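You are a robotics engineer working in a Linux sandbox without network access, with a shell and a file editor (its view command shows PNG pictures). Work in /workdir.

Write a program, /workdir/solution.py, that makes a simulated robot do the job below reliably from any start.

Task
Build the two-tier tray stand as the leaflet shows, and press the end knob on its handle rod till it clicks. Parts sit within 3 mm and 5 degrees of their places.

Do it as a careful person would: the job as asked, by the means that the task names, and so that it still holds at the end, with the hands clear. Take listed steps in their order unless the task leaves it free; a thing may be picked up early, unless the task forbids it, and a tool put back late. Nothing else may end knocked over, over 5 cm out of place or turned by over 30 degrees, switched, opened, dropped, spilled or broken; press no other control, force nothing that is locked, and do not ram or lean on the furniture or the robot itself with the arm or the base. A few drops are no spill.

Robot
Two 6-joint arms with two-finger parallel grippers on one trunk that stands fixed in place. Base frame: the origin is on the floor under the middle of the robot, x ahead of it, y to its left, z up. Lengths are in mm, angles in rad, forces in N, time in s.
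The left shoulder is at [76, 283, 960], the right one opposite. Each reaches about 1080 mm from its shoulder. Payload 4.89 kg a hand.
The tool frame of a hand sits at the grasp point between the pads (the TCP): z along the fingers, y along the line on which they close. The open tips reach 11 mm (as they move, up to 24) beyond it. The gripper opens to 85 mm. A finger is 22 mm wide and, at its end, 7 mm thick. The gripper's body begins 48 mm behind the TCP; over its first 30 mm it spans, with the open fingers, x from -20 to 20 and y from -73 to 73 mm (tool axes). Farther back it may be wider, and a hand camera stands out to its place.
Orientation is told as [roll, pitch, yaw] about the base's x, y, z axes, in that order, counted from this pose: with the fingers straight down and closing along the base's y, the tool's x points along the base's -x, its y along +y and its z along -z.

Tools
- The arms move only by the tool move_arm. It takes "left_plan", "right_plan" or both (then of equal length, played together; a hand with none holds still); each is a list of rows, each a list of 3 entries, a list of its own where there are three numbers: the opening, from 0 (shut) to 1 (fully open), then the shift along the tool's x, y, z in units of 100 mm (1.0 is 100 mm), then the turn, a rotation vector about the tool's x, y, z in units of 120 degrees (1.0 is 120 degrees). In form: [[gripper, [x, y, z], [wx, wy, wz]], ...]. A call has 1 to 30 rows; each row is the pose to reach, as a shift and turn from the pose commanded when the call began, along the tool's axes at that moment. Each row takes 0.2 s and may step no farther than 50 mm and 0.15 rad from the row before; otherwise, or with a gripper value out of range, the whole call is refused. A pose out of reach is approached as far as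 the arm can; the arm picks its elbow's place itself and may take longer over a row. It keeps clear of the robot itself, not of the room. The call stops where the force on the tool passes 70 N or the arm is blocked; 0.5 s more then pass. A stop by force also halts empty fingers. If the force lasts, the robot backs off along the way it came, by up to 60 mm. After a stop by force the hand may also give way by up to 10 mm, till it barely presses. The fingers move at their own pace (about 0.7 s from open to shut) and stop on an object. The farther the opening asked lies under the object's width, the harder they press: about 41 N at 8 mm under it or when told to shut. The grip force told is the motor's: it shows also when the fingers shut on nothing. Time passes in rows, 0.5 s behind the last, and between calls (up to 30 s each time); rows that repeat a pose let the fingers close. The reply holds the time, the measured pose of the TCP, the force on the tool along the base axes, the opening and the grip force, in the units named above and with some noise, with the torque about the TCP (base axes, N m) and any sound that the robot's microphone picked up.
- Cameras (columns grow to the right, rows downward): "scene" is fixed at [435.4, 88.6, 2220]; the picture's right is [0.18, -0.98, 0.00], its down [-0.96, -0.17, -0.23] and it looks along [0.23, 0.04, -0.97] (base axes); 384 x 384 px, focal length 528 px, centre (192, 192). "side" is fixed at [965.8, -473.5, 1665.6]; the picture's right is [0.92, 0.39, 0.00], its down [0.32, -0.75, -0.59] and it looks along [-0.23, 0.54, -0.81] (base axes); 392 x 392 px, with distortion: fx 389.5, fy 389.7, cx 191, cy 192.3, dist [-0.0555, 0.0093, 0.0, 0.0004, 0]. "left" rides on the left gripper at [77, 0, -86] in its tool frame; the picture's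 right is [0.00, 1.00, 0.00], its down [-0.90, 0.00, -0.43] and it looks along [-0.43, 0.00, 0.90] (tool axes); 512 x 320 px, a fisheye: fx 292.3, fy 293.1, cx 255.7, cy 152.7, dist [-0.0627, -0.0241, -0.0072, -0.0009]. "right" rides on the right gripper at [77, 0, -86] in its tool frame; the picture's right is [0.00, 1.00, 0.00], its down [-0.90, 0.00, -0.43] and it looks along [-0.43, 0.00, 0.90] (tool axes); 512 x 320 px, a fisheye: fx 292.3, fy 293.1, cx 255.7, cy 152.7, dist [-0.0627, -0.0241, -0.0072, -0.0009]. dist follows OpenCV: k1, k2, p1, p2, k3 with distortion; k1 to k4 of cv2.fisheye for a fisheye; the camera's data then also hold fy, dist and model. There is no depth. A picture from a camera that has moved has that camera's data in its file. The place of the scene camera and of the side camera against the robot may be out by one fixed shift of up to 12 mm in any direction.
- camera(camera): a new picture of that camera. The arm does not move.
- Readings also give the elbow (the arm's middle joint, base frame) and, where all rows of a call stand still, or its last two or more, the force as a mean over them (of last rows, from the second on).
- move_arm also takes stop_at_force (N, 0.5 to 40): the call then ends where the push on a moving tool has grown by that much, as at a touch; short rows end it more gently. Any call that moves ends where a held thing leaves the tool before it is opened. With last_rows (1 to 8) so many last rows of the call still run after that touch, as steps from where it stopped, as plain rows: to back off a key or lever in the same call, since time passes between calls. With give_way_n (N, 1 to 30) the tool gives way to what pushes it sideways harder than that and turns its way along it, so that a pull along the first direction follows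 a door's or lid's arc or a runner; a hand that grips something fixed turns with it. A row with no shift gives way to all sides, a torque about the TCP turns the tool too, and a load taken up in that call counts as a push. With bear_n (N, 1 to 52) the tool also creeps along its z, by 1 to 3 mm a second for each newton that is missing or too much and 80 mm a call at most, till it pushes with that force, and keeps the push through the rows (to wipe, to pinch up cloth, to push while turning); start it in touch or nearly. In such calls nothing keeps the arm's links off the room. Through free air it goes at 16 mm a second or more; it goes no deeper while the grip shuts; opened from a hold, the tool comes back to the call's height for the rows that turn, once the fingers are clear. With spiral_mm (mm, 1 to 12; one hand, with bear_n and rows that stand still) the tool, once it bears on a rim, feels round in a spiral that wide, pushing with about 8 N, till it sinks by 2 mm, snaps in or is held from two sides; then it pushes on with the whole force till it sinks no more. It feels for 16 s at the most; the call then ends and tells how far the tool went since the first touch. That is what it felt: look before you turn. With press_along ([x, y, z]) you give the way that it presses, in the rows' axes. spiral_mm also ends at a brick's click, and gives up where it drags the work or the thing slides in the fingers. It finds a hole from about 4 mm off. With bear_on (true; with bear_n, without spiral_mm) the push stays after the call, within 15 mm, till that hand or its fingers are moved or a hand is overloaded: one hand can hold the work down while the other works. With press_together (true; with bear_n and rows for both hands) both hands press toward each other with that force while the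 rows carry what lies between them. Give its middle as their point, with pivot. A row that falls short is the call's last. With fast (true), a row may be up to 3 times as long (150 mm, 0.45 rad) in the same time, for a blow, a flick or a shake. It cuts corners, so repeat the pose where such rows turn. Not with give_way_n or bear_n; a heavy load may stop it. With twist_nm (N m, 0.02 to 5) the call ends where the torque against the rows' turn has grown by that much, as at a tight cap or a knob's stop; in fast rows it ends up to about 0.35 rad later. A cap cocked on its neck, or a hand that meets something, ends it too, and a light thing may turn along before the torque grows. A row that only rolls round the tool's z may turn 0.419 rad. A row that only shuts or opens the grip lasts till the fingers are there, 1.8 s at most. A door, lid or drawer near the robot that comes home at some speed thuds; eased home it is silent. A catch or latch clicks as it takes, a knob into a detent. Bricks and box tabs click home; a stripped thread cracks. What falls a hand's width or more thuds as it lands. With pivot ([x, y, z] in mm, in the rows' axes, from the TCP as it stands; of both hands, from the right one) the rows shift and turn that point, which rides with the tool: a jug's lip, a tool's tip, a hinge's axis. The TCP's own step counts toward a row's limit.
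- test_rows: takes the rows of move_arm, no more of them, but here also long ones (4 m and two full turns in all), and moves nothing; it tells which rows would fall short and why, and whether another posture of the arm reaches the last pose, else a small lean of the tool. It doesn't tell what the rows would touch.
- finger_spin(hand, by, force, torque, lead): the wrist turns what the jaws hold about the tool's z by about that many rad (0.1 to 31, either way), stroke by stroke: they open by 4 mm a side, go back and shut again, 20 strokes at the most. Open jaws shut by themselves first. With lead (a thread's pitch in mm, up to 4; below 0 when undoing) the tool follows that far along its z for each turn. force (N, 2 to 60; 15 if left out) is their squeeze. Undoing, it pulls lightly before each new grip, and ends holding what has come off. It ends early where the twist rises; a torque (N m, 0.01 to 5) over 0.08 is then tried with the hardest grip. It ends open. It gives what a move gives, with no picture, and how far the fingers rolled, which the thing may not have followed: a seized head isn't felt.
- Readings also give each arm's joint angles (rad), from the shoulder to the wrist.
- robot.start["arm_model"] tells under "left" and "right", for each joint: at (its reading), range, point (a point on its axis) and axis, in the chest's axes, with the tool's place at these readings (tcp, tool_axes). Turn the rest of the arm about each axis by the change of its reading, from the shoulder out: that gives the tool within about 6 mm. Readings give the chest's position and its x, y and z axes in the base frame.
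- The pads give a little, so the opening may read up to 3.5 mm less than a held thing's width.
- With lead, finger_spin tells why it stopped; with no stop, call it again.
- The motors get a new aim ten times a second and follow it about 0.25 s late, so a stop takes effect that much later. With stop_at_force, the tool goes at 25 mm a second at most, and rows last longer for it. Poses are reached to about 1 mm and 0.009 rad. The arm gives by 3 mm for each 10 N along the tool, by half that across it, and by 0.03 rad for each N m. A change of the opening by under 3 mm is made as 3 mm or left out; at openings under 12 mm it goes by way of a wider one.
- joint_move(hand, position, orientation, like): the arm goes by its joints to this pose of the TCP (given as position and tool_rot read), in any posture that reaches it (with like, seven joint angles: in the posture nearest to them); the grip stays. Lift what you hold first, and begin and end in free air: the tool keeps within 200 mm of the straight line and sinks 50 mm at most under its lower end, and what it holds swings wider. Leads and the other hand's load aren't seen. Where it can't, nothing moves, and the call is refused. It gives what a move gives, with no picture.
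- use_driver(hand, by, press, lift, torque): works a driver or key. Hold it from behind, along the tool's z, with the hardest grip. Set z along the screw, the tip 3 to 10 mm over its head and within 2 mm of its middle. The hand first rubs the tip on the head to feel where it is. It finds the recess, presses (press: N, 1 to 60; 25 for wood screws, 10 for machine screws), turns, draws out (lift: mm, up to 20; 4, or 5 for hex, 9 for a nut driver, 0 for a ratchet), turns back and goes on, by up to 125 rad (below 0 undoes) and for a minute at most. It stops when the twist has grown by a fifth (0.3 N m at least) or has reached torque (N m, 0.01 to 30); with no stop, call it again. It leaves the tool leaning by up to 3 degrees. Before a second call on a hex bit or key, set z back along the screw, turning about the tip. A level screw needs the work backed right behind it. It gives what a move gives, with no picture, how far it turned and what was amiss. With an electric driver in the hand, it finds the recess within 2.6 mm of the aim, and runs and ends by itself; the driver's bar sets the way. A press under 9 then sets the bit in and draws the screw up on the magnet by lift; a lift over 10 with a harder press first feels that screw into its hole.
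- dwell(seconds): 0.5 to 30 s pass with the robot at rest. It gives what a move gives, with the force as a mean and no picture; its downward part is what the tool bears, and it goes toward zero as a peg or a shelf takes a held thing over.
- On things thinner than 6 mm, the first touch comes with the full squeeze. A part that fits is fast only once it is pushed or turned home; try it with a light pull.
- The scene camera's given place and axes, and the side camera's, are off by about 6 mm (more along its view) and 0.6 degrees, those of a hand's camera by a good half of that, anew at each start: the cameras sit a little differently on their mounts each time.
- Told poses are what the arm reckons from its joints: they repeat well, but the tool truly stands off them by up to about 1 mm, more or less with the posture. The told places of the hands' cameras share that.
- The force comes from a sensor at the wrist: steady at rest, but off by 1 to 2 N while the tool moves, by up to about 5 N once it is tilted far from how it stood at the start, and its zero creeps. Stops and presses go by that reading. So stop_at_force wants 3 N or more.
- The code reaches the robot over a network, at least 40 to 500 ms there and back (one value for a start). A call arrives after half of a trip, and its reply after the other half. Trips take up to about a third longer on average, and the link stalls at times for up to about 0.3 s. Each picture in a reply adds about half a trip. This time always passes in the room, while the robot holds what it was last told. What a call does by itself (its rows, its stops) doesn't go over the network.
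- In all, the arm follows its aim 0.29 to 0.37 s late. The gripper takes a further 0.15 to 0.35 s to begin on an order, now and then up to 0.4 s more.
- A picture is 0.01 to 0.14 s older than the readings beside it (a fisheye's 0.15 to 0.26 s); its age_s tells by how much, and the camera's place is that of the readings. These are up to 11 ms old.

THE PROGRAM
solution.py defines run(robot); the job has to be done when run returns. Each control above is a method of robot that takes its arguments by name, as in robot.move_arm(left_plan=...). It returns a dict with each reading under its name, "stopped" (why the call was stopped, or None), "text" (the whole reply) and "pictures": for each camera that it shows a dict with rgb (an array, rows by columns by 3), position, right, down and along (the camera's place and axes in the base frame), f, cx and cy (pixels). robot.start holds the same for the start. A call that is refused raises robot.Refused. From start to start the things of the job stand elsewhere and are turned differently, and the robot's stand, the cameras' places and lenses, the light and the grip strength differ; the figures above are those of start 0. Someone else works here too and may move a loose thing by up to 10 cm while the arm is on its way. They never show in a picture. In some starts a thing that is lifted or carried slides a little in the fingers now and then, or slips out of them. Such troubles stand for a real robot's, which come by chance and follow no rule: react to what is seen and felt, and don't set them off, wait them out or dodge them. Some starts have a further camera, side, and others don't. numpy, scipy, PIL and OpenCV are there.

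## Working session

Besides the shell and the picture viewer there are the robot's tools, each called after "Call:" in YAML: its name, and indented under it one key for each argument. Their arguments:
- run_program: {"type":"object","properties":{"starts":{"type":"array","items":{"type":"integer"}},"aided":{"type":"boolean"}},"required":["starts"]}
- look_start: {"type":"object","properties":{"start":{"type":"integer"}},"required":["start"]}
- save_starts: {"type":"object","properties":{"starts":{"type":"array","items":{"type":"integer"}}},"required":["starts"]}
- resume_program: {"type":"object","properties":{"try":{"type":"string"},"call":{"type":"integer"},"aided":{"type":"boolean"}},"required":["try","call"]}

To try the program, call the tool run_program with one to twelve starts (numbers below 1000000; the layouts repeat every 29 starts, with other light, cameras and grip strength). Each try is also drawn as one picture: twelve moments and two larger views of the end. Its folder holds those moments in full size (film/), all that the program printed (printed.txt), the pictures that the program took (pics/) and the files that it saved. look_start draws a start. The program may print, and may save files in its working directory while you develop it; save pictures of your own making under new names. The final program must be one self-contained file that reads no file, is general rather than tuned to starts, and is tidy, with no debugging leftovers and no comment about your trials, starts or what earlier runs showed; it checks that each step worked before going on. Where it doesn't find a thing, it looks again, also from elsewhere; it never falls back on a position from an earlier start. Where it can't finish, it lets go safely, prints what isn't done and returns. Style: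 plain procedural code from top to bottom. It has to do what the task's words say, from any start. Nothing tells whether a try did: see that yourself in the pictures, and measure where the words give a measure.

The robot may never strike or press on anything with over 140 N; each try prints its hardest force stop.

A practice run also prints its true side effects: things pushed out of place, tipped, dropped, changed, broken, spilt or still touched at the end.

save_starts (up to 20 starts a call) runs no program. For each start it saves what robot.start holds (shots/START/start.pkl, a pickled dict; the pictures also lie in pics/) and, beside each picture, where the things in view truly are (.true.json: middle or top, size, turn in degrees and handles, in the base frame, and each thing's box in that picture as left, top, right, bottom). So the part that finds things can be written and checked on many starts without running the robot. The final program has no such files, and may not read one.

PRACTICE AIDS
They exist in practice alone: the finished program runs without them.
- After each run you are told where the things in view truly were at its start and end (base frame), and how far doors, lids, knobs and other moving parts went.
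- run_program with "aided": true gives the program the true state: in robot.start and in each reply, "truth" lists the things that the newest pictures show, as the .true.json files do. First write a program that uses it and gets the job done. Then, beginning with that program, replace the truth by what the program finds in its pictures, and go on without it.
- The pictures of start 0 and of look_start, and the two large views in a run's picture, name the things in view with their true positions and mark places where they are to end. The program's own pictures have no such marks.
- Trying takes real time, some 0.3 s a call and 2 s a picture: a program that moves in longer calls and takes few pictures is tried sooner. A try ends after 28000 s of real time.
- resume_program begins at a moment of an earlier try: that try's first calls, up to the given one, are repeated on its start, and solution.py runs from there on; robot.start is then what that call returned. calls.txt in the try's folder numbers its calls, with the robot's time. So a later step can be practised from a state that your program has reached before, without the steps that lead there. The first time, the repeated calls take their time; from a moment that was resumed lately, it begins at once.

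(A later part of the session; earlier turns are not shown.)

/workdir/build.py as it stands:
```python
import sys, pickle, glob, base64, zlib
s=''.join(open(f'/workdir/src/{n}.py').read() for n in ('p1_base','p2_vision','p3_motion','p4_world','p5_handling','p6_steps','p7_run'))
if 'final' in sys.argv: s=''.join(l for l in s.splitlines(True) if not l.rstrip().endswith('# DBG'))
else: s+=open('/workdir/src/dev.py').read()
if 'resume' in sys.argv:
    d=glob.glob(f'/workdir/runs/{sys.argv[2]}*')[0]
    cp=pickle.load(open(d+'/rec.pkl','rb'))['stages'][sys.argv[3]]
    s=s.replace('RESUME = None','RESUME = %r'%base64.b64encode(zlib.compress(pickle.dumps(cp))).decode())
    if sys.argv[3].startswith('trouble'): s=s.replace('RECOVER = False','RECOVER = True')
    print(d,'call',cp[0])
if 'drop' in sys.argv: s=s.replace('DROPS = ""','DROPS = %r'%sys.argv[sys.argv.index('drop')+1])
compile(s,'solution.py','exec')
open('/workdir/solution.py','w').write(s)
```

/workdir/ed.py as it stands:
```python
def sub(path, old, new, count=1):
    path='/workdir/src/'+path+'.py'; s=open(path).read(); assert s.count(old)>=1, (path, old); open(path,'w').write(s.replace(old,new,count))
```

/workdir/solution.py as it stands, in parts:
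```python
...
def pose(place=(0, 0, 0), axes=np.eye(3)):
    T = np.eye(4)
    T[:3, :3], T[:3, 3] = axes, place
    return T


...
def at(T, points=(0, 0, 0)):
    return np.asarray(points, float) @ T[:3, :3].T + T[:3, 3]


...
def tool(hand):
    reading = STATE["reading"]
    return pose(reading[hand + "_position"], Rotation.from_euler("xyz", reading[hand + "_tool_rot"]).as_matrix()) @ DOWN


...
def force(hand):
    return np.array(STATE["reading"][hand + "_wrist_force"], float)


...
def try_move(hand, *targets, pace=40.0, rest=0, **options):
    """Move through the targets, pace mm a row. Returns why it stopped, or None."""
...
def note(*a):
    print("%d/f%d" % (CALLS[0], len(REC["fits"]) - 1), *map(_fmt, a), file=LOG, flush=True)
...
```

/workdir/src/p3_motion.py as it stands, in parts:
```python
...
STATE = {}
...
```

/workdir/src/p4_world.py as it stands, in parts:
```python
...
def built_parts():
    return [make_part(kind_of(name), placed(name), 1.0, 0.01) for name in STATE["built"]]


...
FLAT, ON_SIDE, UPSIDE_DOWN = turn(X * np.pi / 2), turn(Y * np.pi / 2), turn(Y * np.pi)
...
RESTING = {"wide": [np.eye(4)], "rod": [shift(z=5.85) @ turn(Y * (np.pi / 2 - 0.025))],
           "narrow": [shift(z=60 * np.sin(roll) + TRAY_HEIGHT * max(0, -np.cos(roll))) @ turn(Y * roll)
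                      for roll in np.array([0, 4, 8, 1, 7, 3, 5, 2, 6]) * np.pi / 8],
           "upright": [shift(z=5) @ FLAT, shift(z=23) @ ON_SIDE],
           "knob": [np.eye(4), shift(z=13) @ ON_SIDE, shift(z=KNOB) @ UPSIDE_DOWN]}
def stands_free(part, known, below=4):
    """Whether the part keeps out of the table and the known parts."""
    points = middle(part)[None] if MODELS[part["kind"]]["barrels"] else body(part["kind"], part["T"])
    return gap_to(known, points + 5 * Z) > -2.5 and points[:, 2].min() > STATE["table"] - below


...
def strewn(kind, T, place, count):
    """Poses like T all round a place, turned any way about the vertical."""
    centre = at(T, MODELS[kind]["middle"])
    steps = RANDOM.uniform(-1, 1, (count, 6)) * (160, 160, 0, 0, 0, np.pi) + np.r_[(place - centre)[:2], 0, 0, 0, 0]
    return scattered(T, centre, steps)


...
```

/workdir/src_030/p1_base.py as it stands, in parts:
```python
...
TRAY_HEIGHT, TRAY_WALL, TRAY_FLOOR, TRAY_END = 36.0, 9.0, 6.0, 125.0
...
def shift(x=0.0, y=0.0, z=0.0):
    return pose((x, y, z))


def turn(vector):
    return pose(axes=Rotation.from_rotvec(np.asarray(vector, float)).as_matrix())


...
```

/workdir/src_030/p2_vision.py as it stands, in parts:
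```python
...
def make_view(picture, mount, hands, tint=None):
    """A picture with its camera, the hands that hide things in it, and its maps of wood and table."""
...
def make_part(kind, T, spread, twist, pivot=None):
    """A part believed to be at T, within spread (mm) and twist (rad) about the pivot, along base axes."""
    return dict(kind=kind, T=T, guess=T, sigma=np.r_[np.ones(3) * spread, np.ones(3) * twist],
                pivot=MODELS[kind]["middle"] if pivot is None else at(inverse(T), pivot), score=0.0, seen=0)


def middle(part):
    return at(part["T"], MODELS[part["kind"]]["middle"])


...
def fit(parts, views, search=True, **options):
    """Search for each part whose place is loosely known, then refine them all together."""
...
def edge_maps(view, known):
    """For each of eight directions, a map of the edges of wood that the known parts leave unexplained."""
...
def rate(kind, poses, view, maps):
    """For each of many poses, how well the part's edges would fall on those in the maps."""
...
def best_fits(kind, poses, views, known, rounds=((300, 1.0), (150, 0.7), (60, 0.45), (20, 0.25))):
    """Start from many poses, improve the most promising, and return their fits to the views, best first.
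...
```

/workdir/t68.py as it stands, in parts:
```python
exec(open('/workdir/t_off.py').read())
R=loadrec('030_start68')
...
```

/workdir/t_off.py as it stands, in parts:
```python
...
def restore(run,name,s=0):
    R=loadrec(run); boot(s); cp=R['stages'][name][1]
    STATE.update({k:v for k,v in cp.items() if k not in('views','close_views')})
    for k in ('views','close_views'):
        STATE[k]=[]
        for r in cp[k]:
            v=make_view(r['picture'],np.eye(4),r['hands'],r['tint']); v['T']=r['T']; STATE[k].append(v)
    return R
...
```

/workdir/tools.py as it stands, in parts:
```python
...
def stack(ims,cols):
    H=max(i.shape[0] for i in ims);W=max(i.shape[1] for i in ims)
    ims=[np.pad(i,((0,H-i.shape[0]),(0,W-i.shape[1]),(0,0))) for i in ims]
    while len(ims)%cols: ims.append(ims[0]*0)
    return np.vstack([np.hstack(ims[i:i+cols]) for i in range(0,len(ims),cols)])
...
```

```bash
cd /workdir && cat > t85.py <<'E'
exec(open('/workdir/t_off.py').read())
import time
R=restore('035_start85','trouble narrow 1',27)
def mk(r):
    v=make_view(r['picture'],np.eye(4),r['hands'],r['tint']); v['T']=r['T']; return v
ims=[]
for calls,place in (((183,185,187),(889.5,117,850)),((203,205,207),(754,115,850))):
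    V=sorted([mk(v) for v in R['views'] if v['call'] in calls],key=lambda v:v['T'][2,2])
    T=shift(755,115,778)@turn(Z*np.radians(3))@turn(Y*np.radians(159))@shift(z=-18)
    p=make_part('narrow',T,2.5,0.03); fit([p],V,screens=built_parts()); print(middle(p),p['T'][:3,2],p['score'],p['seen'], stands_free(p,built_parts()))
    pairs=[(v,edge_maps(v,built_parts())) for v in V]
    print([rate('narrow',p['T'][None],*q) for q in pairs])
    ims+=[cv2.cvtColor(v['rgb'].astype(np.uint8),cv2.COLOR_RGB2BGR) if v['rgb'].max()>2 else cv2.cvtColor((np.clip(v['rgb'],0,1)*255).astype(np.uint8),cv2.COLOR_RGB2BGR) for v in V]
    poses=strewn('narrow',shift(z=STATE['table'])@RESTING['narrow'][4],np.array(place,float),100000)
    r=rate('narrow',poses,*pairs[0]); print(np.sort(r)[::-1][[0,10,100,300,1000]])
cv2.imwrite('v/a.png',stack(ims[3:],3))
E
rm -f v/a.png; python3 t85.py; python3 - <<'E'
import re
s=open('/workdir/src/p2_vision.py').read()
for n in ('edge_maps','rate','leaders'):
    m=re.search(r'^def %s\(.*?(?=^def |^# ---|\Z)'%n,s,re.S|re.M)
    if m: print(m.group(0).rstrip(),'\n')
E
```

```text
[755.819 115.662 776.792] [ 0.358  0.02  -0.934] 0.9123751079939718 478.36305067339674 True
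[array([0.185]), array([0.206]), array([0.115])]
[0.206 0.182 0.158 0.144 0.127]
[755.808 115.67  776.956] [ 0.359  0.021 -0.933] 0.9462900922241463 477.2717516168077 True
[array([0.187]), array([0.203]), array([0.102])]
[0.175 0.15  0.121 0.107 0.09 ]
def edge_maps(view, known):
    """For each of eight directions, a map of the edges of wood that the known parts leave unexplained."""
    smooth = cv2.GaussianBlur(view["rgb"], (0, 0), 0.8)
    down, right = np.gradient(smooth, axis=(0, 1))
    change = np.array([np.linalg.norm(right * np.cos(a) + down * np.sin(a), axis=2) for a in np.arange(8) * np.pi / 8])
    change = np.maximum(change - np.roll(change, 4, 0), 0)
    strength = (change / (change + 0.05 * (smooth.mean(2) + 40))) ** 2 * maximum_filter(view["warm"], 5)
    explained = np.zeros(strength.shape, bool)
    for part in known:
        edges = visible_edges(view, part, known)
        columns, rows = np.round(edges["pixels"]).astype(int).T
        explained[direction_of(edges["normal"]), rows, columns] = True
    strength[maximum_filter(explained, (3, 5, 5), mode="wrap")] = 0
    return gaussian_filter(maximum_filter(strength, (1, 3, 3)), (0, 1.2, 1.2)) 

def rate(kind, poses, view, maps):
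    """For each of many poses, how well the part's edges would fall on those in the maps."""
    if len(poses) > 10000:
        return np.concatenate([rate(kind, half, view, maps) for half in np.array_split(poses, 2)])
    edges = np.vstack(MODELS[kind]["edges"])
    place, tangent, normal_a, normal_b = np.hsplit(edges[::len(edges) // 60 + 1], 4)
    axes, origin = poses[:, :3, :3], poses[:, None, :3, 3]
    eye = (at(view["T"]) - origin) @ axes
    facing_a, facing_b = (eye[:, 0] @ n.T > (place * n).sum(1) for n in (normal_a, normal_b))
    weight, place = np.where(facing_a != facing_b, 1, 0.3 * facing_a), place + 0 * eye
    for low, high, radius in MODELS[kind]["barrels"]:
        stations = np.linspace(low + 2, high - 2, 3 + int((high - low) / 15))[:, None] * Z
        sides = np.hstack([stations + s * radius * unit(np.cross(Z, eye)) for s in (-1, 1)])
        place, weight = np.hstack([place, sides]), np.hstack([weight, np.full(sides.shape[:2], 2.0)])
        tangent = np.vstack([tangent, np.tile(Z, (sides.shape[1], 1))])
    pixels, further = (project(view, p @ axes.transpose(0, 2, 1) + origin) for p in (place, place + tangent))
    seen = in_picture(view, pixels)
    columns, rows = np.moveaxis(np.round(pixels).astype(int) * seen[..., None], -1, 0)
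    return (maps[(direction_of(further - pixels) + 4) % 8, rows, columns] * seen * weight).sum(1) / weight.sum(1) 

def leaders(kind, poses, scores, count):
    """The best poses, no two of them nearly alike."""
    poses = poses[np.argsort(-scores)[:count * 40]]
    centres = poses[:, :3, :3] @ MODELS[kind]["middle"] + poses[:, :3, 3]
    likeness = np.c_[centres / 20, 3 * poses[:, :3, 2], 3 * np.abs(poses[:, :2, 0]) * (not MODELS[kind]["barrels"])]
    return poses[np.sort(np.unique(np.round(likeness), axis=0, return_index=True)[1])[:count]] 
```

View /workdir/v/a.png

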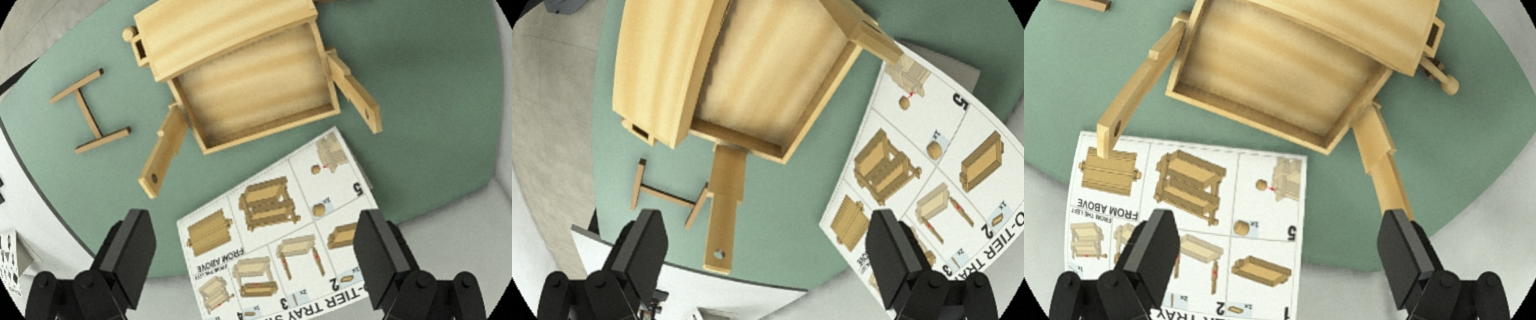

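```bash
cd /workdir && cat > e1.py <<'E'
from ed import sub
sub('p4_world','''        if stands_free(part, known, 15):
            found.append(dict(part, merit=match + part["score"], sigma=np.array([3, 3, height, 0.006, 0.006, 0.02])))
''','''        score = part["score"] * stands_free(part, known, 15)
        found.append(dict(part, score=score, merit=match + score, sigma=np.array([3, 3, height, 0.006, 0.006, 0.02])))
''')
sub('p4_world','''    if kind == "knob" and max(part["score"] for part in found) < 0.72:
''','''    if kind == "narrow":
        overturned = [part["T"] @ UPSIDE_DOWN @ shift(z=-TRAY_HEIGHT) for part in sorted(found, key=lambda p: -p["score"])[:6]]
        found += best_fits(kind, np.array(overturned), views, known, rounds=())
    if kind == "knob" and max(part["score"] for part in found) < 0.72:
''')
E
python3 e1.py; grep -n "find(" src/*.py | grep -v "^src/dev"; python3 build.py resume 035_start85 "trouble narrow 0"; grep -vE "calib|parts |tried" runs/035_start92/log.txt | cut -c1-190 | awk '/stage fetch left upright/{f=1} /stage fetch right/{f=0} f' | head -50
```

```text
src/p4_world.py:132:def find(kind, views, known=()):
src/p4_world.py:254:        found += [knob_in(views, middle(part)) for part in find(kind, views, known)]
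src/p4_world.py:286:            leads[:] = find(kind, STATE["views"], built_parts())[:3] + [make_part(kind, STATE["stand"], 3, 0.02)]
src/p4_world.py:334:    trays = list(filter(convincing, find("wide", views)))
src/p4_world.py:335:    leads = [] if trays else find("wide", [look("scene")])[:2]
src/p4_world.py:338:        trays = list(filter(convincing, find("wide", [look_down(hand, place, 440, heading(place - shoulder(hand)), 0.15)])))
src/p4_world.py:395:    STATE["leads"] = {kind: find(kind, STATE["views"], [tray])[:2] for kind in RESTING if kind != "wide"}
/workdir/runs/035_start85 call 164
48/f33 === stage fetch left upright t 107.70
48/f33 located upright [732.18, -140.16, 760.37] [0.88, 0.48, 0.0] [-0.48, 0.88, -0.0] 0.94
48/f33   grasp 0.00 (right [696.67, -159.65, 777.13] [0.0, 0.0, -1.0] [-0.88, -0.48, -0.0] 62)
51/f34   again upright [731.39, -140.87, 763.12] 0.85 237.79
53/f35   again upright [732.16, -140.09, 762.93] 0.88 180.42
53/f36   again upright [731.9, -140.4, 763.02] 0.89 418.11
57/f36 gripped upright 46.00 [-0.3, -0.1, 1.0] [-0.02, 0.06, 0.38]
59/f37   hold unclear 0.74 105.08
59/f40   in hand right upright change [-0.53, 0.23, 1.08] [-0.0012, -0.0006, -0.0017] 0.74 105.08
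59/f40   carry at 855.98 0
61/f41   hold unclear 0.73 107.97
61/f50   in hand right upright change [-0.37, -0.88, 0.96] [-0.0014, -0.0031, 0.0016] 0.73 107.97
65/f51   hold unclear 0.78 239.62
65/f57   in hand right upright change [-0.18, 0.39, 0.03] [-0.0014, 0.0013, -0.0008] 0.78 239.62
68/f57 handover 10.00 [1.6, -0.5, 1.1] [-4.1, -4.0, -2.2]
72/f57 === stage insert left upright t 149.20
72/f57   carry at 921.64 0
76/f58   measured [840.18, 120.65, 740.64] 0.74 ((0.98 367.22) (0.83 234.29))
76/f59   in hand left upright change [1.24, -0.34, 0.28] [0.0035, -0.0057, 0.0013] 0.83 234.29
77/f59 TEST DROP upright left [838.8, 251.56, 898.15] [0.0, -0.0, 1.0]
84/f60   measured [840.07, 120.89, 740.64] 0.55 ((0.94 367.10) (0.48 244.99))
84/f61   measured [840.13, 120.93, 740.72] 0.47 ((0.95 362.83) (0.56 220.98))
84/f62   hold unclear 0.46 244.74
84/f71   in hand left upright change [29.21, 0.42, 31.31] [-0.0088, -0.0033, -0.0121] 0.86 223.48
84/f72   measured [840.11, 120.93, 740.68] 0.53 ((0.97 351.44) (0.85 223.51))
84/f73   in hand left upright change [0.18, -0.33, -0.28] [-0.0057, 0.0001, -0.0051] 0.85 223.51
84/f73   line up [0.06, -0.51, 40.57] [-0.0008, -0.0005, -0.0058]
84/f73 TROUBLE left upright the part is far off its way 
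84/f73 === stage trouble left upright 0 t 162.00
89/f73   push left 50 went [0.3, 0.0, 49.9] [1.6, 0.7, 0.6] None
89/f73   carry at 958.24 0
97/f75   measured [840.65, 121.27, 740.58] 0.31 ((0.94 820.69))
97/f76 === stage fetch left upright t 193.10
97/f76 === stage insert left upright t 193.10
97/f76   carry at 971.53 0
101/f77   measured [840.42, 120.84, 740.61] 0.65 ((0.97 314.36) (0.58 243.98))
101/f78   measured [839.99, 120.84, 740.89] 0.79 ((0.97 314.14) (0.87 263.28))
101/f79   in hand left upright change [17.65, -0.19, 14.15] [-0.0111, -0.0179, -0.0088] 0.87 260.70
105/f80   measured [840.03, 120.59, 740.53] 0.75 ((0.97 310.08) (0.81 270.50))
105/f81   in hand left upright change [0.05, -0.24, 0.26] [-0.0024, 0.0009, -0.0052] 0.81 271.49
105/f81   line up [0.57, 0.88, -1.76] [0.0049, -0.0018, -0.0038]
109/f81   settled [0.17, 0.08, 0.14] [0.0049, -0.0018, -0.0038]
110/f81   push left 17 went [0.3, 0.4, -16.8] [1.4, 0.1, 0.9] None
111/f81   push left 25.70 went [-0.3, -0.3, -23.0] [0.7, 0.3, 4.9] None
117/f82   measured [840.07, 120.48, 740.48] 0.61 ((0.97 354.20) (0.88 319.50))
117/f83 seated left upright [0.25, 0.53, -0.2] [0.0013, -0.0018, 0.0017]
```

Call:
resume_program:
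  try: "035_start85"
  call: 164
  aided: true

```text
start 85: the program ran to its end; ended at 957 s after 285 calls; force stops 0; side effects: none; picture: runs/036_start85/film.png
truly, at the start (base frame, mm): wide pine tray middle [897.0, 70.0, 758.0], turned -89.0 degrees; narrow pine tray middle [889.0, 429.0, 758.0], turned -80.0 degrees; pine upright middle [815.0, -168.0, 761.0], turned 177.0 degrees; pine upright middle [810.0, -258.0, 761.0], turned 177.0 degrees; handle rod middle [772.0, 201.0, 764.0], turned -179.0 degrees; end knob middle [725.0, -41.0, 751.0], turned 75.0 degrees; rod rest middle [771.0, 208.0, 752.0], turned -89.0 degrees; batten rest middle [819.0, -213.0, 748.0], turned -93.0 degrees
truly, at the end (base frame, mm): wide pine tray middle [898.0, 119.0, 758.0], turned -87.0 degrees; narrow pine tray middle [897.0, 120.0, 883.0], turned -87.0 degrees; pine upright middle [904.0, -12.0, 855.0], turned -87.0 degrees; pine upright middle [892.0, 250.0, 855.0], turned -88.0 degrees; handle rod middle [898.0, 125.0, 945.0], turned 2.0 degrees; end knob middle [904.0, -29.0, 945.0], turned 2.0 degrees; rod rest middle [776.0, 207.0, 752.0], turned -93.0 degrees
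```

```bash
cd /workdir && grep -vE "calib|parts |tried|measured|  ! move" runs/036_start85/log.txt | cut -c1-170 | head -60
```

```text
175/f4 === stage fetch narrow t 328.90
201/f92   candidate narrow [916.52, 118.14, 757.24] 0.52 0.34 510.90
201/f93   candidate narrow [754.36, 114.84, 773.24] 0.43 0.55 1691.74
213/f173 located narrow [755.8, 115.66, 777.38] [0.35, 0.02, -0.94] [-0.93, -0.06, -0.35] 0.91
213/f173   grasp 50.00 None
227/f173   grasp 21.46 (left [743.58, 256.49, 787.22] [0.35, -0.27, -0.89] [0.05, 0.96, -0.28] 66)
229/f174   again narrow [756.31, 115.04, 777.64] 0.92 310.04
231/f175   again narrow [756.13, 114.63, 777.68] 0.89 184.85
231/f176   again narrow [756.21, 114.81, 777.74] 0.92 494.36
235/f176 gripped narrow 50.00 [-1.0, 0.7, 0.3] [0.85, -0.02, -0.18]
242/f177   hold unclear 0.17 321.74
242/f186   in hand left narrow change [-2.52, 0.52, 6.41] [0.02, -0.28, -0.01] 0.85 259.29
242/f186   grasp 8.44 (left [878.25, 355.94, 775.31] [0.0, 0.0, -1.0] [-0.87, 0.5, 0.0] 25.00)
242/f186 put down narrow [906.0, 404.0, 758.31] [0.0, 0.0, 1.0]
242/f186   carry at 1152.68 0
258/f191 located narrow [908.29, 402.98, 757.77] [-0.0, -0.0, 1.0] [-0.51, -0.86, -0.0] 0.96
258/f191   grasp 8.46 (left [880.15, 355.13, 774.75] [0.0, 0.0, -1.0] [-0.86, 0.51, -0.0] 25.00)
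260/f192   again narrow [909.07, 402.89, 757.73] 0.98 320.74
262/f193   again narrow [913.18, 410.55, 767.5] 0.24 218.52
262/f193 MOVED?
269/f196 located narrow [987.25, 434.85, 757.88] [0.0, -0.0, 1.0] [-0.48, -0.88, -0.0] 0.95
269/f196   grasp 50.00 None
283/f196   grasp 1.20 (left [1009.6, 485.84, 777.12] [0.26, -0.14, -0.96] [-0.84, 0.46, -0.3] 25.00)
285/f197   again narrow [987.62, 434.78, 757.38] 0.97 292.34
287/f198   again narrow [989.04, 434.01, 757.64] 0.96 231.06
287/f199   again narrow [988.05, 434.58, 757.62] 0.97 524.95
291/f199 gripped narrow 8.60 [-0.1, 0.6, 0.0] [-0.01, 0.82, -0.87]
293/f200   in hand left narrow change [-0.03, 1.31, -0.11] [0.0038, -0.0027, -0.0029] 0.96 110.27
293/f200   grasp 8.68 (left [902.25, 379.94, 775.31] [0.0, 0.0, -1.0] [-0.87, 0.5, 0.0] 25.00)
293/f200 put down narrow [930.0, 428.0, 758.31] [0.0, 0.0, 1.0]
293/f200   carry at 826.76 0
295/f201   in hand left narrow change [0.06, 0.34, 0.19] [0.0002, 0.0014, -0.0007] 0.90 110.49
297/f201   push left 26 went [0.4, 0.0, -25.7] [0.0, 0.6, 0.0] None
307/f210 located narrow [929.42, 429.16, 757.82] [-0.0, -0.0, 1.0] [0.5, 0.87, 0.0] 0.97
307/f210   grasp 8.67 (left [901.7, 381.06, 774.75] [0.0, 0.0, -1.0] [-0.87, 0.5, -0.0] 25.00)
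309/f211   again narrow [930.35, 428.7, 757.53] 0.98 321.84
311/f212   again narrow [930.44, 428.86, 757.57] 0.98 240.28
311/f213   again narrow [930.54, 428.74, 757.52] 0.99 561.08
315/f213 gripped narrow 8.60 [0.0, 0.6, -0.1] [0.67, 0.3, -0.14]
317/f214   in hand left narrow change [-0.0, 0.94, -0.11] [-0.0051, 0.0027, -0.0015] 0.93 115.89
317/f214   carry at 1018.96 0
318/f214 === stage insert narrow t 726.50
319/f215   in hand left narrow change [-0.0, 0.21, 0.26] [0.0007, -0.0036, -0.0022] 0.90 115.89
325/f218   in hand left narrow change [-0.37, -0.76, -1.76] [0.0063, -0.0003, -0.0004] 0.89 587.27
325/f218   line up [8.03, -1.44, -7.43] [-0.001, -0.0069, 0.0334]
326/f218   settled [-0.09, -0.39, 0.49] [-0.0042, -0.0, -0.0015]
331/f220   in hand left narrow change [0.56, -0.18, 0.51] [-0.0021, 0.0002, 0.0014] 0.88 706.23
331/f220   line up [0.02, -0.92, 0.68] [-0.0044, 0.0021, 0.002]
332/f220   settled [-0.08, -0.12, 0.48] [-0.0044, 0.0021, 0.002]
333/f220   push left 16 went [-0.5, 0.9, -15.8] [-0.6, 0.3, -2.1] None
334/f220   push left 93.70 went [0.5, -0.1, -91.3] [-1.0, 0.3, 2.3] None
340/f222 seated narrow [0.46, 0.49, 1.37] [-0.0014, -0.0159, -0.0014]
340/f222 === stage fetch rod t 764.40
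340/f222 located rod [774.2, 203.4, 756.27] [-0.01, 1.0, 0.0] [-0.0, 0.0, -1.0] 0.90
340/f222   grasp 0.00 (left [772.77, 348.38, 771.14] [-0.0, 0.0, -1.0] [-0.01, 1.0, 0.0] 42)
343/f223   again rod [777.5, 198.71, 757.53] 0.89 175.09
345/f224   again rod [777.09, 199.91, 761.24] 0.93 125.24
345/f225   again rod [777.22, 199.76, 760.65] 0.93 297.84
349/f225 gripped rod 25.60 [-0.5, 0.0, 0.3] [1.27, -0.04, -0.28]
351/f226   in hand left rod change [0.11, 0.55, -1.31] [-0.0008, -0.0014, 0.0036] 0.85 56.29
```

```bash
cd /workdir && cp -r src src_036 && python3 build.py final && wc -l solution.py && grep -nE "note\(|stage\(|DBG|traceback|truth|open\(|pickle|keep\(|TODO|start [0-9]|aided" solution.py; awk 'length>135' solution.py | wc -l; python3 - <<'E'
import ast,builtins,collections,re
s=open('/workdir/solution.py').read(); t=ast.parse(s)
loads=collections.Counter(n.id for n in ast.walk(t) if isinstance(n,ast.Name) and isinstance(n.ctx,ast.Load))
top=[]
for n in t.body:
    if isinstance(n,(ast.FunctionDef,ast.ClassDef)): top.append(n.name)
    elif isinstance(n,ast.Assign): top+=[x.id for tg in n.targets for x in ast.walk(tg) if isinstance(x,ast.Name)]
    elif isinstance(n,(ast.Import,ast.ImportFrom)): top+=[a.asname or a.name for a in n.names]
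print('unused top',[n for n in top if not loads[n]], 'dups',[n for n,c in collections.Counter(top).items() if c>1])
for f in ast.walk(t):
    if isinstance(f,ast.FunctionDef):
        st={n.id for n in ast.walk(f) if isinstance(n,ast.Name) and isinstance(n.ctx,ast.Store)}|{a.arg for a in ast.walk(f) if isinstance(a,ast.arg)}|{g.name for g in ast.walk(f) if isinstance(g,ast.FunctionDef) and g is not f}|{h.name for h in ast.walk(f) if isinstance(h,ast.ExceptHandler) and h.name}
        ld={n.id for n in ast.walk(f) if isinstance(n,ast.Name) and isinstance(n.ctx,ast.Load)}
        if st-ld-{'_'}: print(f.name,'unused',st-ld-{'_'})
        if f in t.body and ld-st-set(top)-set(dir(builtins)): print(f.name,'undefined',ld-st-set(top)-set(dir(builtins)))
print(collections.Counter(re.findall(r'STATE\["(\w+)"\]',s)))
E
sed -n '/^# -* seeing\|^def project/,/^def direction_of/p' solution.py | head -5
```

```text
2076 solution.py
0
unused top ['run'] dups []
push unused {'stopped'}
Counter({'held': 41, 'table': 33, 'aim': 30, 'stand': 25, 'built': 15, 'grip': 9, 'leads': 7, 'reading': 5, 'views': 5, 'makeshift': 5, 'camera': 4, 'wall': 3, 'robot': 3, 'mount': 3, 'close_views': 3, 'clicked': 3, 'tint': 2, 'blocked': 2})
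def project(view, points):
    """Pixels of base-frame points; those that the camera cannot see land far outside the picture."""
    lens = view["lens"]
    x, y, z = np.moveaxis(at(inverse(view["T"]), points), -1, 0)
    k = lens.get("dist", np.zeros(5))
```

```bash
cd /workdir && grep -v "# DBG" src/p2_vision.py | sed -n '1,265p'
```

```text
# ---------------------------------------------------------------- pictures

def project(view, points):
    """Pixels of base-frame points; those that the camera cannot see land far outside the picture."""
    lens = view["lens"]
    x, y, z = np.moveaxis(at(inverse(view["T"]), points), -1, 0)
    k = lens.get("dist", np.zeros(5))
    off_axis = np.hypot(x, y) + 1e-9
    angle = np.arctan2(off_axis, z)
    if lens.get("model") == "fisheye":
        a2, limit = angle ** 2, 1.02
        scale = angle * (1 + a2 * (k[0] + a2 * (k[1] + a2 * (k[2] + a2 * k[3])))) / off_axis
    else:
        r2, limit = np.tan(angle) ** 2, 0.8
        scale = (1 + r2 * (k[0] + r2 * k[1])) / np.maximum(z, 1e-6)
    pixels = np.stack([lens["f"] * x * scale + lens["cx"], lens.get("fy", lens["f"]) * y * scale + lens["cy"]], -1)
    return np.where((angle < limit)[..., None], pixels, -1000.0)


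def in_picture(view, pixels, margin=4):
    rows, columns = view["rgb"].shape[:2]
    return np.all((pixels > margin) & (pixels < np.array([columns, rows]) - 1 - margin), -1)


def read_pixels(image, pixels):
    return cv2.remap(image, pixels.astype(np.float32), None, cv2.INTER_LINEAR, borderMode=cv2.BORDER_REPLICATE)


def make_view(picture, mount, hands, tint=None):
    """A picture with its camera, the hands that hide things in it, and its maps of wood and table."""
    rgb = picture["rgb"].astype(np.float32)
    smooth = cv2.GaussianBlur(rgb, (0, 0), 0.7)
    red, green, blue = np.moveaxis(np.log(smooth + 6), -1, 0)
    lit = smooth[..., 1] > 50
    if tint is None:
        greenish = lit & (blue < green) & (smooth[..., 1] < 240)
        table = greenish & (red - green < np.percentile((red - green)[greenish], 30))
        tint = np.float32([np.median((red - green)[table]), np.median((red - blue)[table])])
    redder, warmer = red - green - tint[0], red - blue - tint[1]
    glare = np.clip((smooth[..., 0] - 235) / 15, 0, 1)
    wood = np.clip((warmer - 0.2 + 0.14 * glare) / (0.14 - 0.08 * glare), 0, 1)
    table = np.clip((0.12 - redder) / 0.06, 0, 1) * lit * (1 - glare)
    warm = np.clip((warmer - 0.03 + 0.05 * glare) / 0.07, 0, 1) * (1 - table)
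    around = cv2.blur(table * green, (121, 121)) + 0.01 * np.median(green[table > 0.5])
    pale = wood * np.clip((green - around / (cv2.blur(table, (121, 121)) + 0.01) + 0.1) / 0.2, 0, 1)
    axes = np.column_stack([picture[name] for name in ("right", "down", "along")])
    told = pose(picture["position"], Rotation.from_matrix(axes).as_matrix())
    return dict(rgb=rgb, wood=wood, warm=warm, pale=pale, table=table, tint=tint, T=told @ mount, hands=hands,
                lens={k: v for k, v in picture.items() if k != "rgb"})


def crosses_boxes(T, boxes, points, eye, margin):
    """Which sight lines from the points to the eye pass through boxes given in the frame T."""
    back = inverse(T)
    start = at(back, points)
    way = at(back, eye) - start + 1e-9
    hit = np.zeros(len(points), bool)
    for corners in boxes:
        a = (np.min(corners, 0) - margin - start) / way
        b = (np.max(corners, 0) + margin - start) / way
        hit |= np.maximum(np.minimum(a, b).max(1), 0) < np.minimum(np.maximum(a, b).min(1), 1)
    return hit


def crosses_barrels(T, barrels, points, eye):
    back = inverse(T)
    start = at(back, points)
    way = at(back, eye) - start + 1e-9
    hit = np.zeros(len(points), bool)
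    for low, high, radius in barrels:
        a, b = (low + 0.1 - start[:, 2]) / way[:, 2], (high - 0.1 - start[:, 2]) / way[:, 2]
        first, last = np.maximum(np.minimum(a, b), 0), np.minimum(np.maximum(a, b), 1)
        nearest = np.clip(-(start[:, :2] * way[:, :2]).sum(1) / (way[:, :2] ** 2).sum(1), first, last)
        hit |= (first < last) & (np.linalg.norm(start[:, :2] + nearest[:, None] * way[:, :2], axis=1) < radius - 0.15)
    return hit


def hidden(view, points, parts):
    eye = at(view["T"])
    hit = np.zeros(len(points), bool)
    for T, opening in view["hands"]:
        hit |= crosses_boxes(T, hand_boxes(opening), points, eye, 2.5)
    for part in parts:
        model = MODELS[part["kind"]]
        if model["barrels"]:
            hit |= crosses_barrels(part["T"], model["barrels"], points, eye)
        else:
            hit |= crosses_boxes(part["T"], model["boxes"], points, eye, -0.05)
    return hit


# ---------------------------------------------------------------- fitting models to edges

def make_part(kind, T, spread, twist, pivot=None):
    """A part believed to be at T, within spread (mm) and twist (rad) about the pivot, along base axes."""
    return dict(kind=kind, T=T, guess=T, sigma=np.r_[np.ones(3) * spread, np.ones(3) * twist],
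                pivot=MODELS[kind]["middle"] if pivot is None else at(inverse(T), pivot), score=0.0, seen=0)


def middle(part):
    return at(part["T"], MODELS[part["kind"]]["middle"])


def convincing(part, ease=0.0):
    seen, score = {"knob": (12, 0.56), "rod": (30, 0.66), "upright": (40, 0.62), "stand": (80, 0.55)}.get(part["kind"], (80, 0.66))
    return part["seen"] > seen and part["score"] > score - ease


def evidence(part):
    """How much more of the part's edges the pictures bear out than they deny."""
    return part["seen"] * (part["score"] - 0.5)


def visible_edges(view, part, parts):
    """The part's edge points that show in the view, with their pixels and normals in the picture."""
    model, T = MODELS[part["kind"]], part["T"]
    eye = at(inverse(T), at(view["T"]))
    edges = list(model["edges"])
    for low, high, radius in model["barrels"]:
        aside = np.arccos(min(radius / (np.hypot(eye[0], eye[1]) + 1e-9), 1))
        for s in (-1, 1):
            out = turn(Z * (heading(eye) + s * aside))[:3, 0]
            round_it = 0.5 * np.cross(Z, out)
            edges.append(line_points(low * Z + radius * out, high * Z + radius * out, out + round_it, out - round_it))
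    line = np.concatenate([np.full(len(e), i) for i, e in enumerate(edges)])
    place, tangent, normal_a, normal_b = np.hsplit(np.vstack(edges), 4)
    facing_a, facing_b = ((n * (eye - place)).sum(1) > 0 for n in (normal_a, normal_b))
    points = at(T, place)
    pixels = project(view, points)
    keep = np.flatnonzero((facing_a | facing_b) & in_picture(view, pixels))
    keep = keep[~hidden(view, at(T, (place + 0.1 * (normal_a + normal_b))[keep]), parts)]
    points, pixels = points[keep], pixels[keep]
    slope = np.stack([(project(view, points + 0.01 * axis) - pixels) / 0.01 for axis in (X, Y, Z)], -1)
    along = np.einsum("nij,nj->ni", slope, tangent[keep] @ T[:3, :3].T)
    normal = unit(along)[:, ::-1] * (1, -1)
    outward = np.einsum("nij,nj->ni", slope, (normal_a + normal_b)[keep] @ T[:3, :3].T)
    normal *= np.where((normal * outward).sum(1) < 0, -1, 1)[:, None]
    return dict(points=points, pixels=pixels, normal=normal, gain=np.einsum("ni,nij->nj", normal, slope),
                outline=(facing_a != facing_b)[keep], line=line[keep],
                weight=np.clip(np.linalg.norm(along, axis=1), 0.05, 1.0))


def edge_strength(view, edges, offsets):
    """How much each offset along each point's normal looks like an edge of wood."""
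    normal = edges["normal"][:, None]
    across = edges["pixels"][:, None] + offsets[:, None] * normal
    sideways = normal[..., ::-1] * (1, -1)
    colour = sum(read_pixels(view["rgb"], across + s * sideways) for s in (-1.2, 0, 1.2)) / 3
    step = offsets[1] - offsets[0]
    change = np.linalg.norm(gaussian_filter1d(colour, 0.7 / step, axis=1, order=1, mode="nearest"), axis=2) / step
    wood = read_pixels(view["warm"], across - 2 * normal)
    wood = np.where(edges["outline"][:, None], wood, np.minimum(wood, read_pixels(view["warm"], across + 2 * normal)))
    level = gaussian_filter1d(colour.mean(2), 2 / step, axis=1, mode="nearest") + 40
    return change, (0.1 + 0.9 * wood) * change / (change + 0.07 * level)


def lever(edges, pivot):
    """Pixels that each edge point moves for a shift and a turn about the pivot."""
    return np.hstack([edges["gain"], np.cross(edges["points"] - pivot, edges["gain"])])


def search_pose(part, views, parts):
    """Move the part to the pose within its spread whose edges match the pictures best."""
    pivot = at(part["T"], part["pivot"])
    offsets = np.arange(-60.0, 61)
    levers, strengths = [], []
    for view in views:
        edges = visible_edges(view, part, parts)
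        if len(edges["line"]):
            weight = edges["weight"] * np.where(edges["outline"], 1.0, 0.6) / np.bincount(edges["line"])[edges["line"]] ** 0.3
            levers.append(lever(edges, pivot))
            strengths.append(edge_strength(view, edges, offsets)[1] ** 2 * weight[:, None])
    if not levers:
        return
    some = RANDOM.permutation(sum(map(len, levers)))[:500]
    levers, strengths = np.vstack(levers)[some], np.vstack(strengths)[some]
    strengths[:, [0, -1]] = 0
    steps = RANDOM.normal(size=(2500, 6)) * part["sigma"]
    for blur in (3.0, 2.5, 2.0, 1.5, 1.0, 1.0, 0.7, 0.7):
        wide = gaussian_filter1d(maximum_filter1d(strengths, 2 * int(blur / 1.5) + 1, axis=1), blur, axis=1)
        index = np.clip(steps @ levers.T + 60.5, 0, 120).astype(int)
        score = wide[np.arange(len(levers)), index].sum(1) * (1 - 0.004 * ((steps / part["sigma"]) ** 2).sum(1))
        best = steps[np.argsort(-score)[:40]]
        a, b, c = RANDOM.integers(40, size=(3, 900))
        steps = np.vstack([best, best[a] + 0.6 * (best[b] - best[c]) + RANDOM.normal(size=(900, 6)) * part["sigma"] * 0.02 * blur])
    part["T"] = moved(part["T"], best[0], pivot)


def match_edges(view, parts, reach, screens=()):
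    """For each part its visible edge points, each with the offset to the edge found and a weight."""
    found = [visible_edges(view, part, [*parts, *screens]) for part in parts]
    pixels, normal = (np.vstack([e[name] for e in found]) for name in ("pixels", "normal"))
    line = np.concatenate([e["line"] + 1000 * i for i, e in enumerate(found)])
    a, b = cKDTree(pixels).query_pairs(5.5, output_type="ndarray").T
    near = (line[a] != line[b]) & (np.abs((normal[a] * normal[b]).sum(1)) > 0.85)
    near &= np.abs(((pixels[a] - pixels[b]) * normal[a]).sum(1)) < 3.5
    crowded = np.zeros(len(line), bool)
    crowded[a[near]] = crowded[b[near]] = True
    offsets = np.arange(-8, 8.1, 0.5)
    for edges, close in zip(found, np.split(crowded, np.cumsum([len(e["line"]) for e in found])[:-1])):
        edges["offset"] = edges["strength"] = np.zeros(len(close))
        if len(close):
            change, strength = edge_strength(view, edges, offsets)
            peak = (change[:, 1:-1] >= change[:, :-2]) & (change[:, 1:-1] > change[:, 2:])
            merit = peak * strength[:, 1:-1] ** 2 * np.exp(-0.5 * (offsets[1:-1] / reach) ** 2)
            rows, i = np.arange(len(close)), merit.argmax(1) + 1
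            left, middle, right = change[rows, i - 1], change[rows, i], change[rows, i + 1]
            edges["offset"] = offsets[i] + np.clip(0.25 * (right - left) / (2 * middle - left - right + 1e-6), -0.5, 0.5)
            edges["strength"] = strength[rows, i] * (merit.max(1) > 0)
        edges["trust"] = edges["weight"] * edges["strength"] ** 2 * np.where(close, 0.25 * edges["outline"], 1.0)
    return found


def refine(parts, views, slack=(0.5, 0.002), mount_slack=(1e-3, 1e-6), reaches=(3.0, 2.0, 1.5, 1.2), screens=()):
    """Fit the parts and the cameras to the edges together.

    Each camera may be off by slack (mm, rad), all alike by mount_slack; that common part is returned.
    """
    first_view = 6 * len(parts)
    size = first_view + 6 * len(views) + 6
    sigma = np.concatenate([p["sigma"] for p in parts] + [np.repeat(slack, 3)] * len(views) + [np.repeat(mount_slack, 3)])
    state = np.zeros(size)
    for i, p in enumerate(parts):
        state[6 * i:6 * i + 6] = np.r_[at(p["T"], p["pivot"]) - at(p["guess"], p["pivot"]), turn_of(p["T"] @ inverse(p["guess"]))]
    for reach in reaches:
        blocks, errors, trusts, owners, marks = [], [], [], [], []
        for j, view in enumerate(views):
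            own = first_view + 6 * j
            step = state[own:own + 6] + state[-6:]
            view = dict(view, T=view["T"] @ pose(step[:3]) @ turn(step[3:]))
            for i, edges in enumerate(match_edges(view, parts, reach, screens)):
                block = np.zeros((len(edges["line"]), size))
                block[:, 6 * i:6 * i + 6] = lever(edges, at(parts[i]["T"], parts[i]["pivot"]))
                block[:, own:own + 6] = block[:, -6:] = -lever(edges, at(view["T"])) @ np.kron(np.eye(2), view["T"][:3, :3])
                blocks.append(block)
                errors.append(edges["offset"])
                trusts.append(edges["trust"])
                owners.append(np.full(len(block), i))
                marks.append(np.c_[edges["weight"] * np.where(edges["outline"], 1.0, 0.3), edges["strength"]])
        A, error, trust, owner, mark = map(np.concatenate, (blocks, errors, trusts, owners, marks))
        step = np.zeros(size)
        for scale in (reach, reach * 0.7, reach * 0.5, reach * 0.4):
            weight = 4 * trust / (1 + ((error - A @ step) / scale) ** 2) ** 2
            step = np.linalg.solve(A.T @ (A * weight[:, None]) + np.diag(sigma ** -2), A.T @ (weight * error) - state / sigma ** 2)
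        state += step
        for i, p in enumerate(parts):
            p["T"] = moved(p["T"], step[6 * i:6 * i + 6], at(p["T"], p["pivot"]))
    agrees = (np.abs(error - A @ step) < 1.1) & (mark[:, 1] > 0.3)
    for i, p in enumerate(parts):
        p["seen"] = mark[owner == i, 0].sum()
        p["score"] = (mark[:, 0] * agrees)[owner == i].sum() / (p["seen"] + 5)
    return pose(state[-6:-3]) @ turn(state[-3:])


def fit(parts, views, search=True, **options):
    """Search for each part whose place is loosely known, then refine them all together."""
    for part in parts:
        others = [p for p in parts if p is not part] + list(options.get("screens", ()))
        loose = max(part["sigma"][:3].max() / 1.2, part["sigma"][3:].max() / 0.02)
        if search and loose > 1:
            trials = [dict(part) for _ in range(4 if loose > 3 else 2)]
            for trial in trials[1:]:
                search_pose(trial, views, others + [trial])
```

```bash
cd /workdir && cat > e1.py <<'E'
from ed import sub
sub('p5_handling','''    stopped = try_move(hand, pose(distance * way) @ STATE["aim"][hand], pace=pace, stop_at_force=limit)
    note("  push", hand, distance, "went", at(tool(hand)) - start, force(hand), stopped)  # DBG
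''','''    try_move(hand, pose(distance * way) @ STATE["aim"][hand], pace=pace, stop_at_force=limit)
    note("  push", hand, distance, "went", at(tool(hand)) - start, force(hand), STATE["reading"]["stopped"])  # DBG
''')
sub('p7_run','''TROUBLES = (Trouble, ValueError)
''','''TROUBLES = (Trouble, ValueError, LookupError, cv2.error)   # the last three come of pictures that show too little
''')
E
python3 e1.py && python3 build.py final && cp solution.py final_v1.py && md5sum solution.py && tail -45 solution.py
```

```text
34766e908bf3aef23088d3b82c0e699d  solution.py
            let_go(hand, min(85, opening(hand) + 18), 60)


# ---------------------------------------------------------------- the job

STEPS = {"wide": set_wide_tray, "left upright": set_upright, "right upright": set_upright,
         "narrow": set_narrow_tray, "rod": set_rod, "knob": set_knob}
TROUBLES = (Trouble, ValueError, LookupError, cv2.error)   # the last three come of pictures that show too little


def wake(robot):
    STATE.update(robot=robot, reading=robot.start, table=740.0, tint={}, grip={hand: 85.0 for hand in SIDE},
                 mount={hand: np.eye(4) for hand in SIDE}, stand=None, built={}, held={}, blocked=[],
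                 makeshift=False, clicked=False)
    views = {hand: make_view(robot.start["pictures"][hand], np.eye(4), []) for hand in SIDE}
    STATE["aim"] = {hand: tool(hand) for hand in SIDE}
    STATE["camera"] = {hand: inverse(tool(hand)) @ views[hand]["T"] for hand in SIDE}
    STATE["wall"] = find_wall([views["left"]])


def not_done():
    return [name for name in STEPS if name not in STATE["built"]]


def run(robot):
    wake(robot)
    failures, shaken = dict.fromkeys(STEPS, 0), False
    while not_done() and max(failures.values()) < 6:
        name = not_done()[0]
        try:
            if shaken:
                recover(name, failures[name])
            else:
                STEPS[name](name)
            shaken = False
        except TROUBLES as trouble:
            print(f"{name}: {trouble}")
            failures[name] += 1
            shaken = True
    if not_done():
        give_up()
        print("Not done:", ", ".join(not_done()))
    for hand in SIDE:
        with contextlib.suppress(*TROUBLES):
            park(hand)
```

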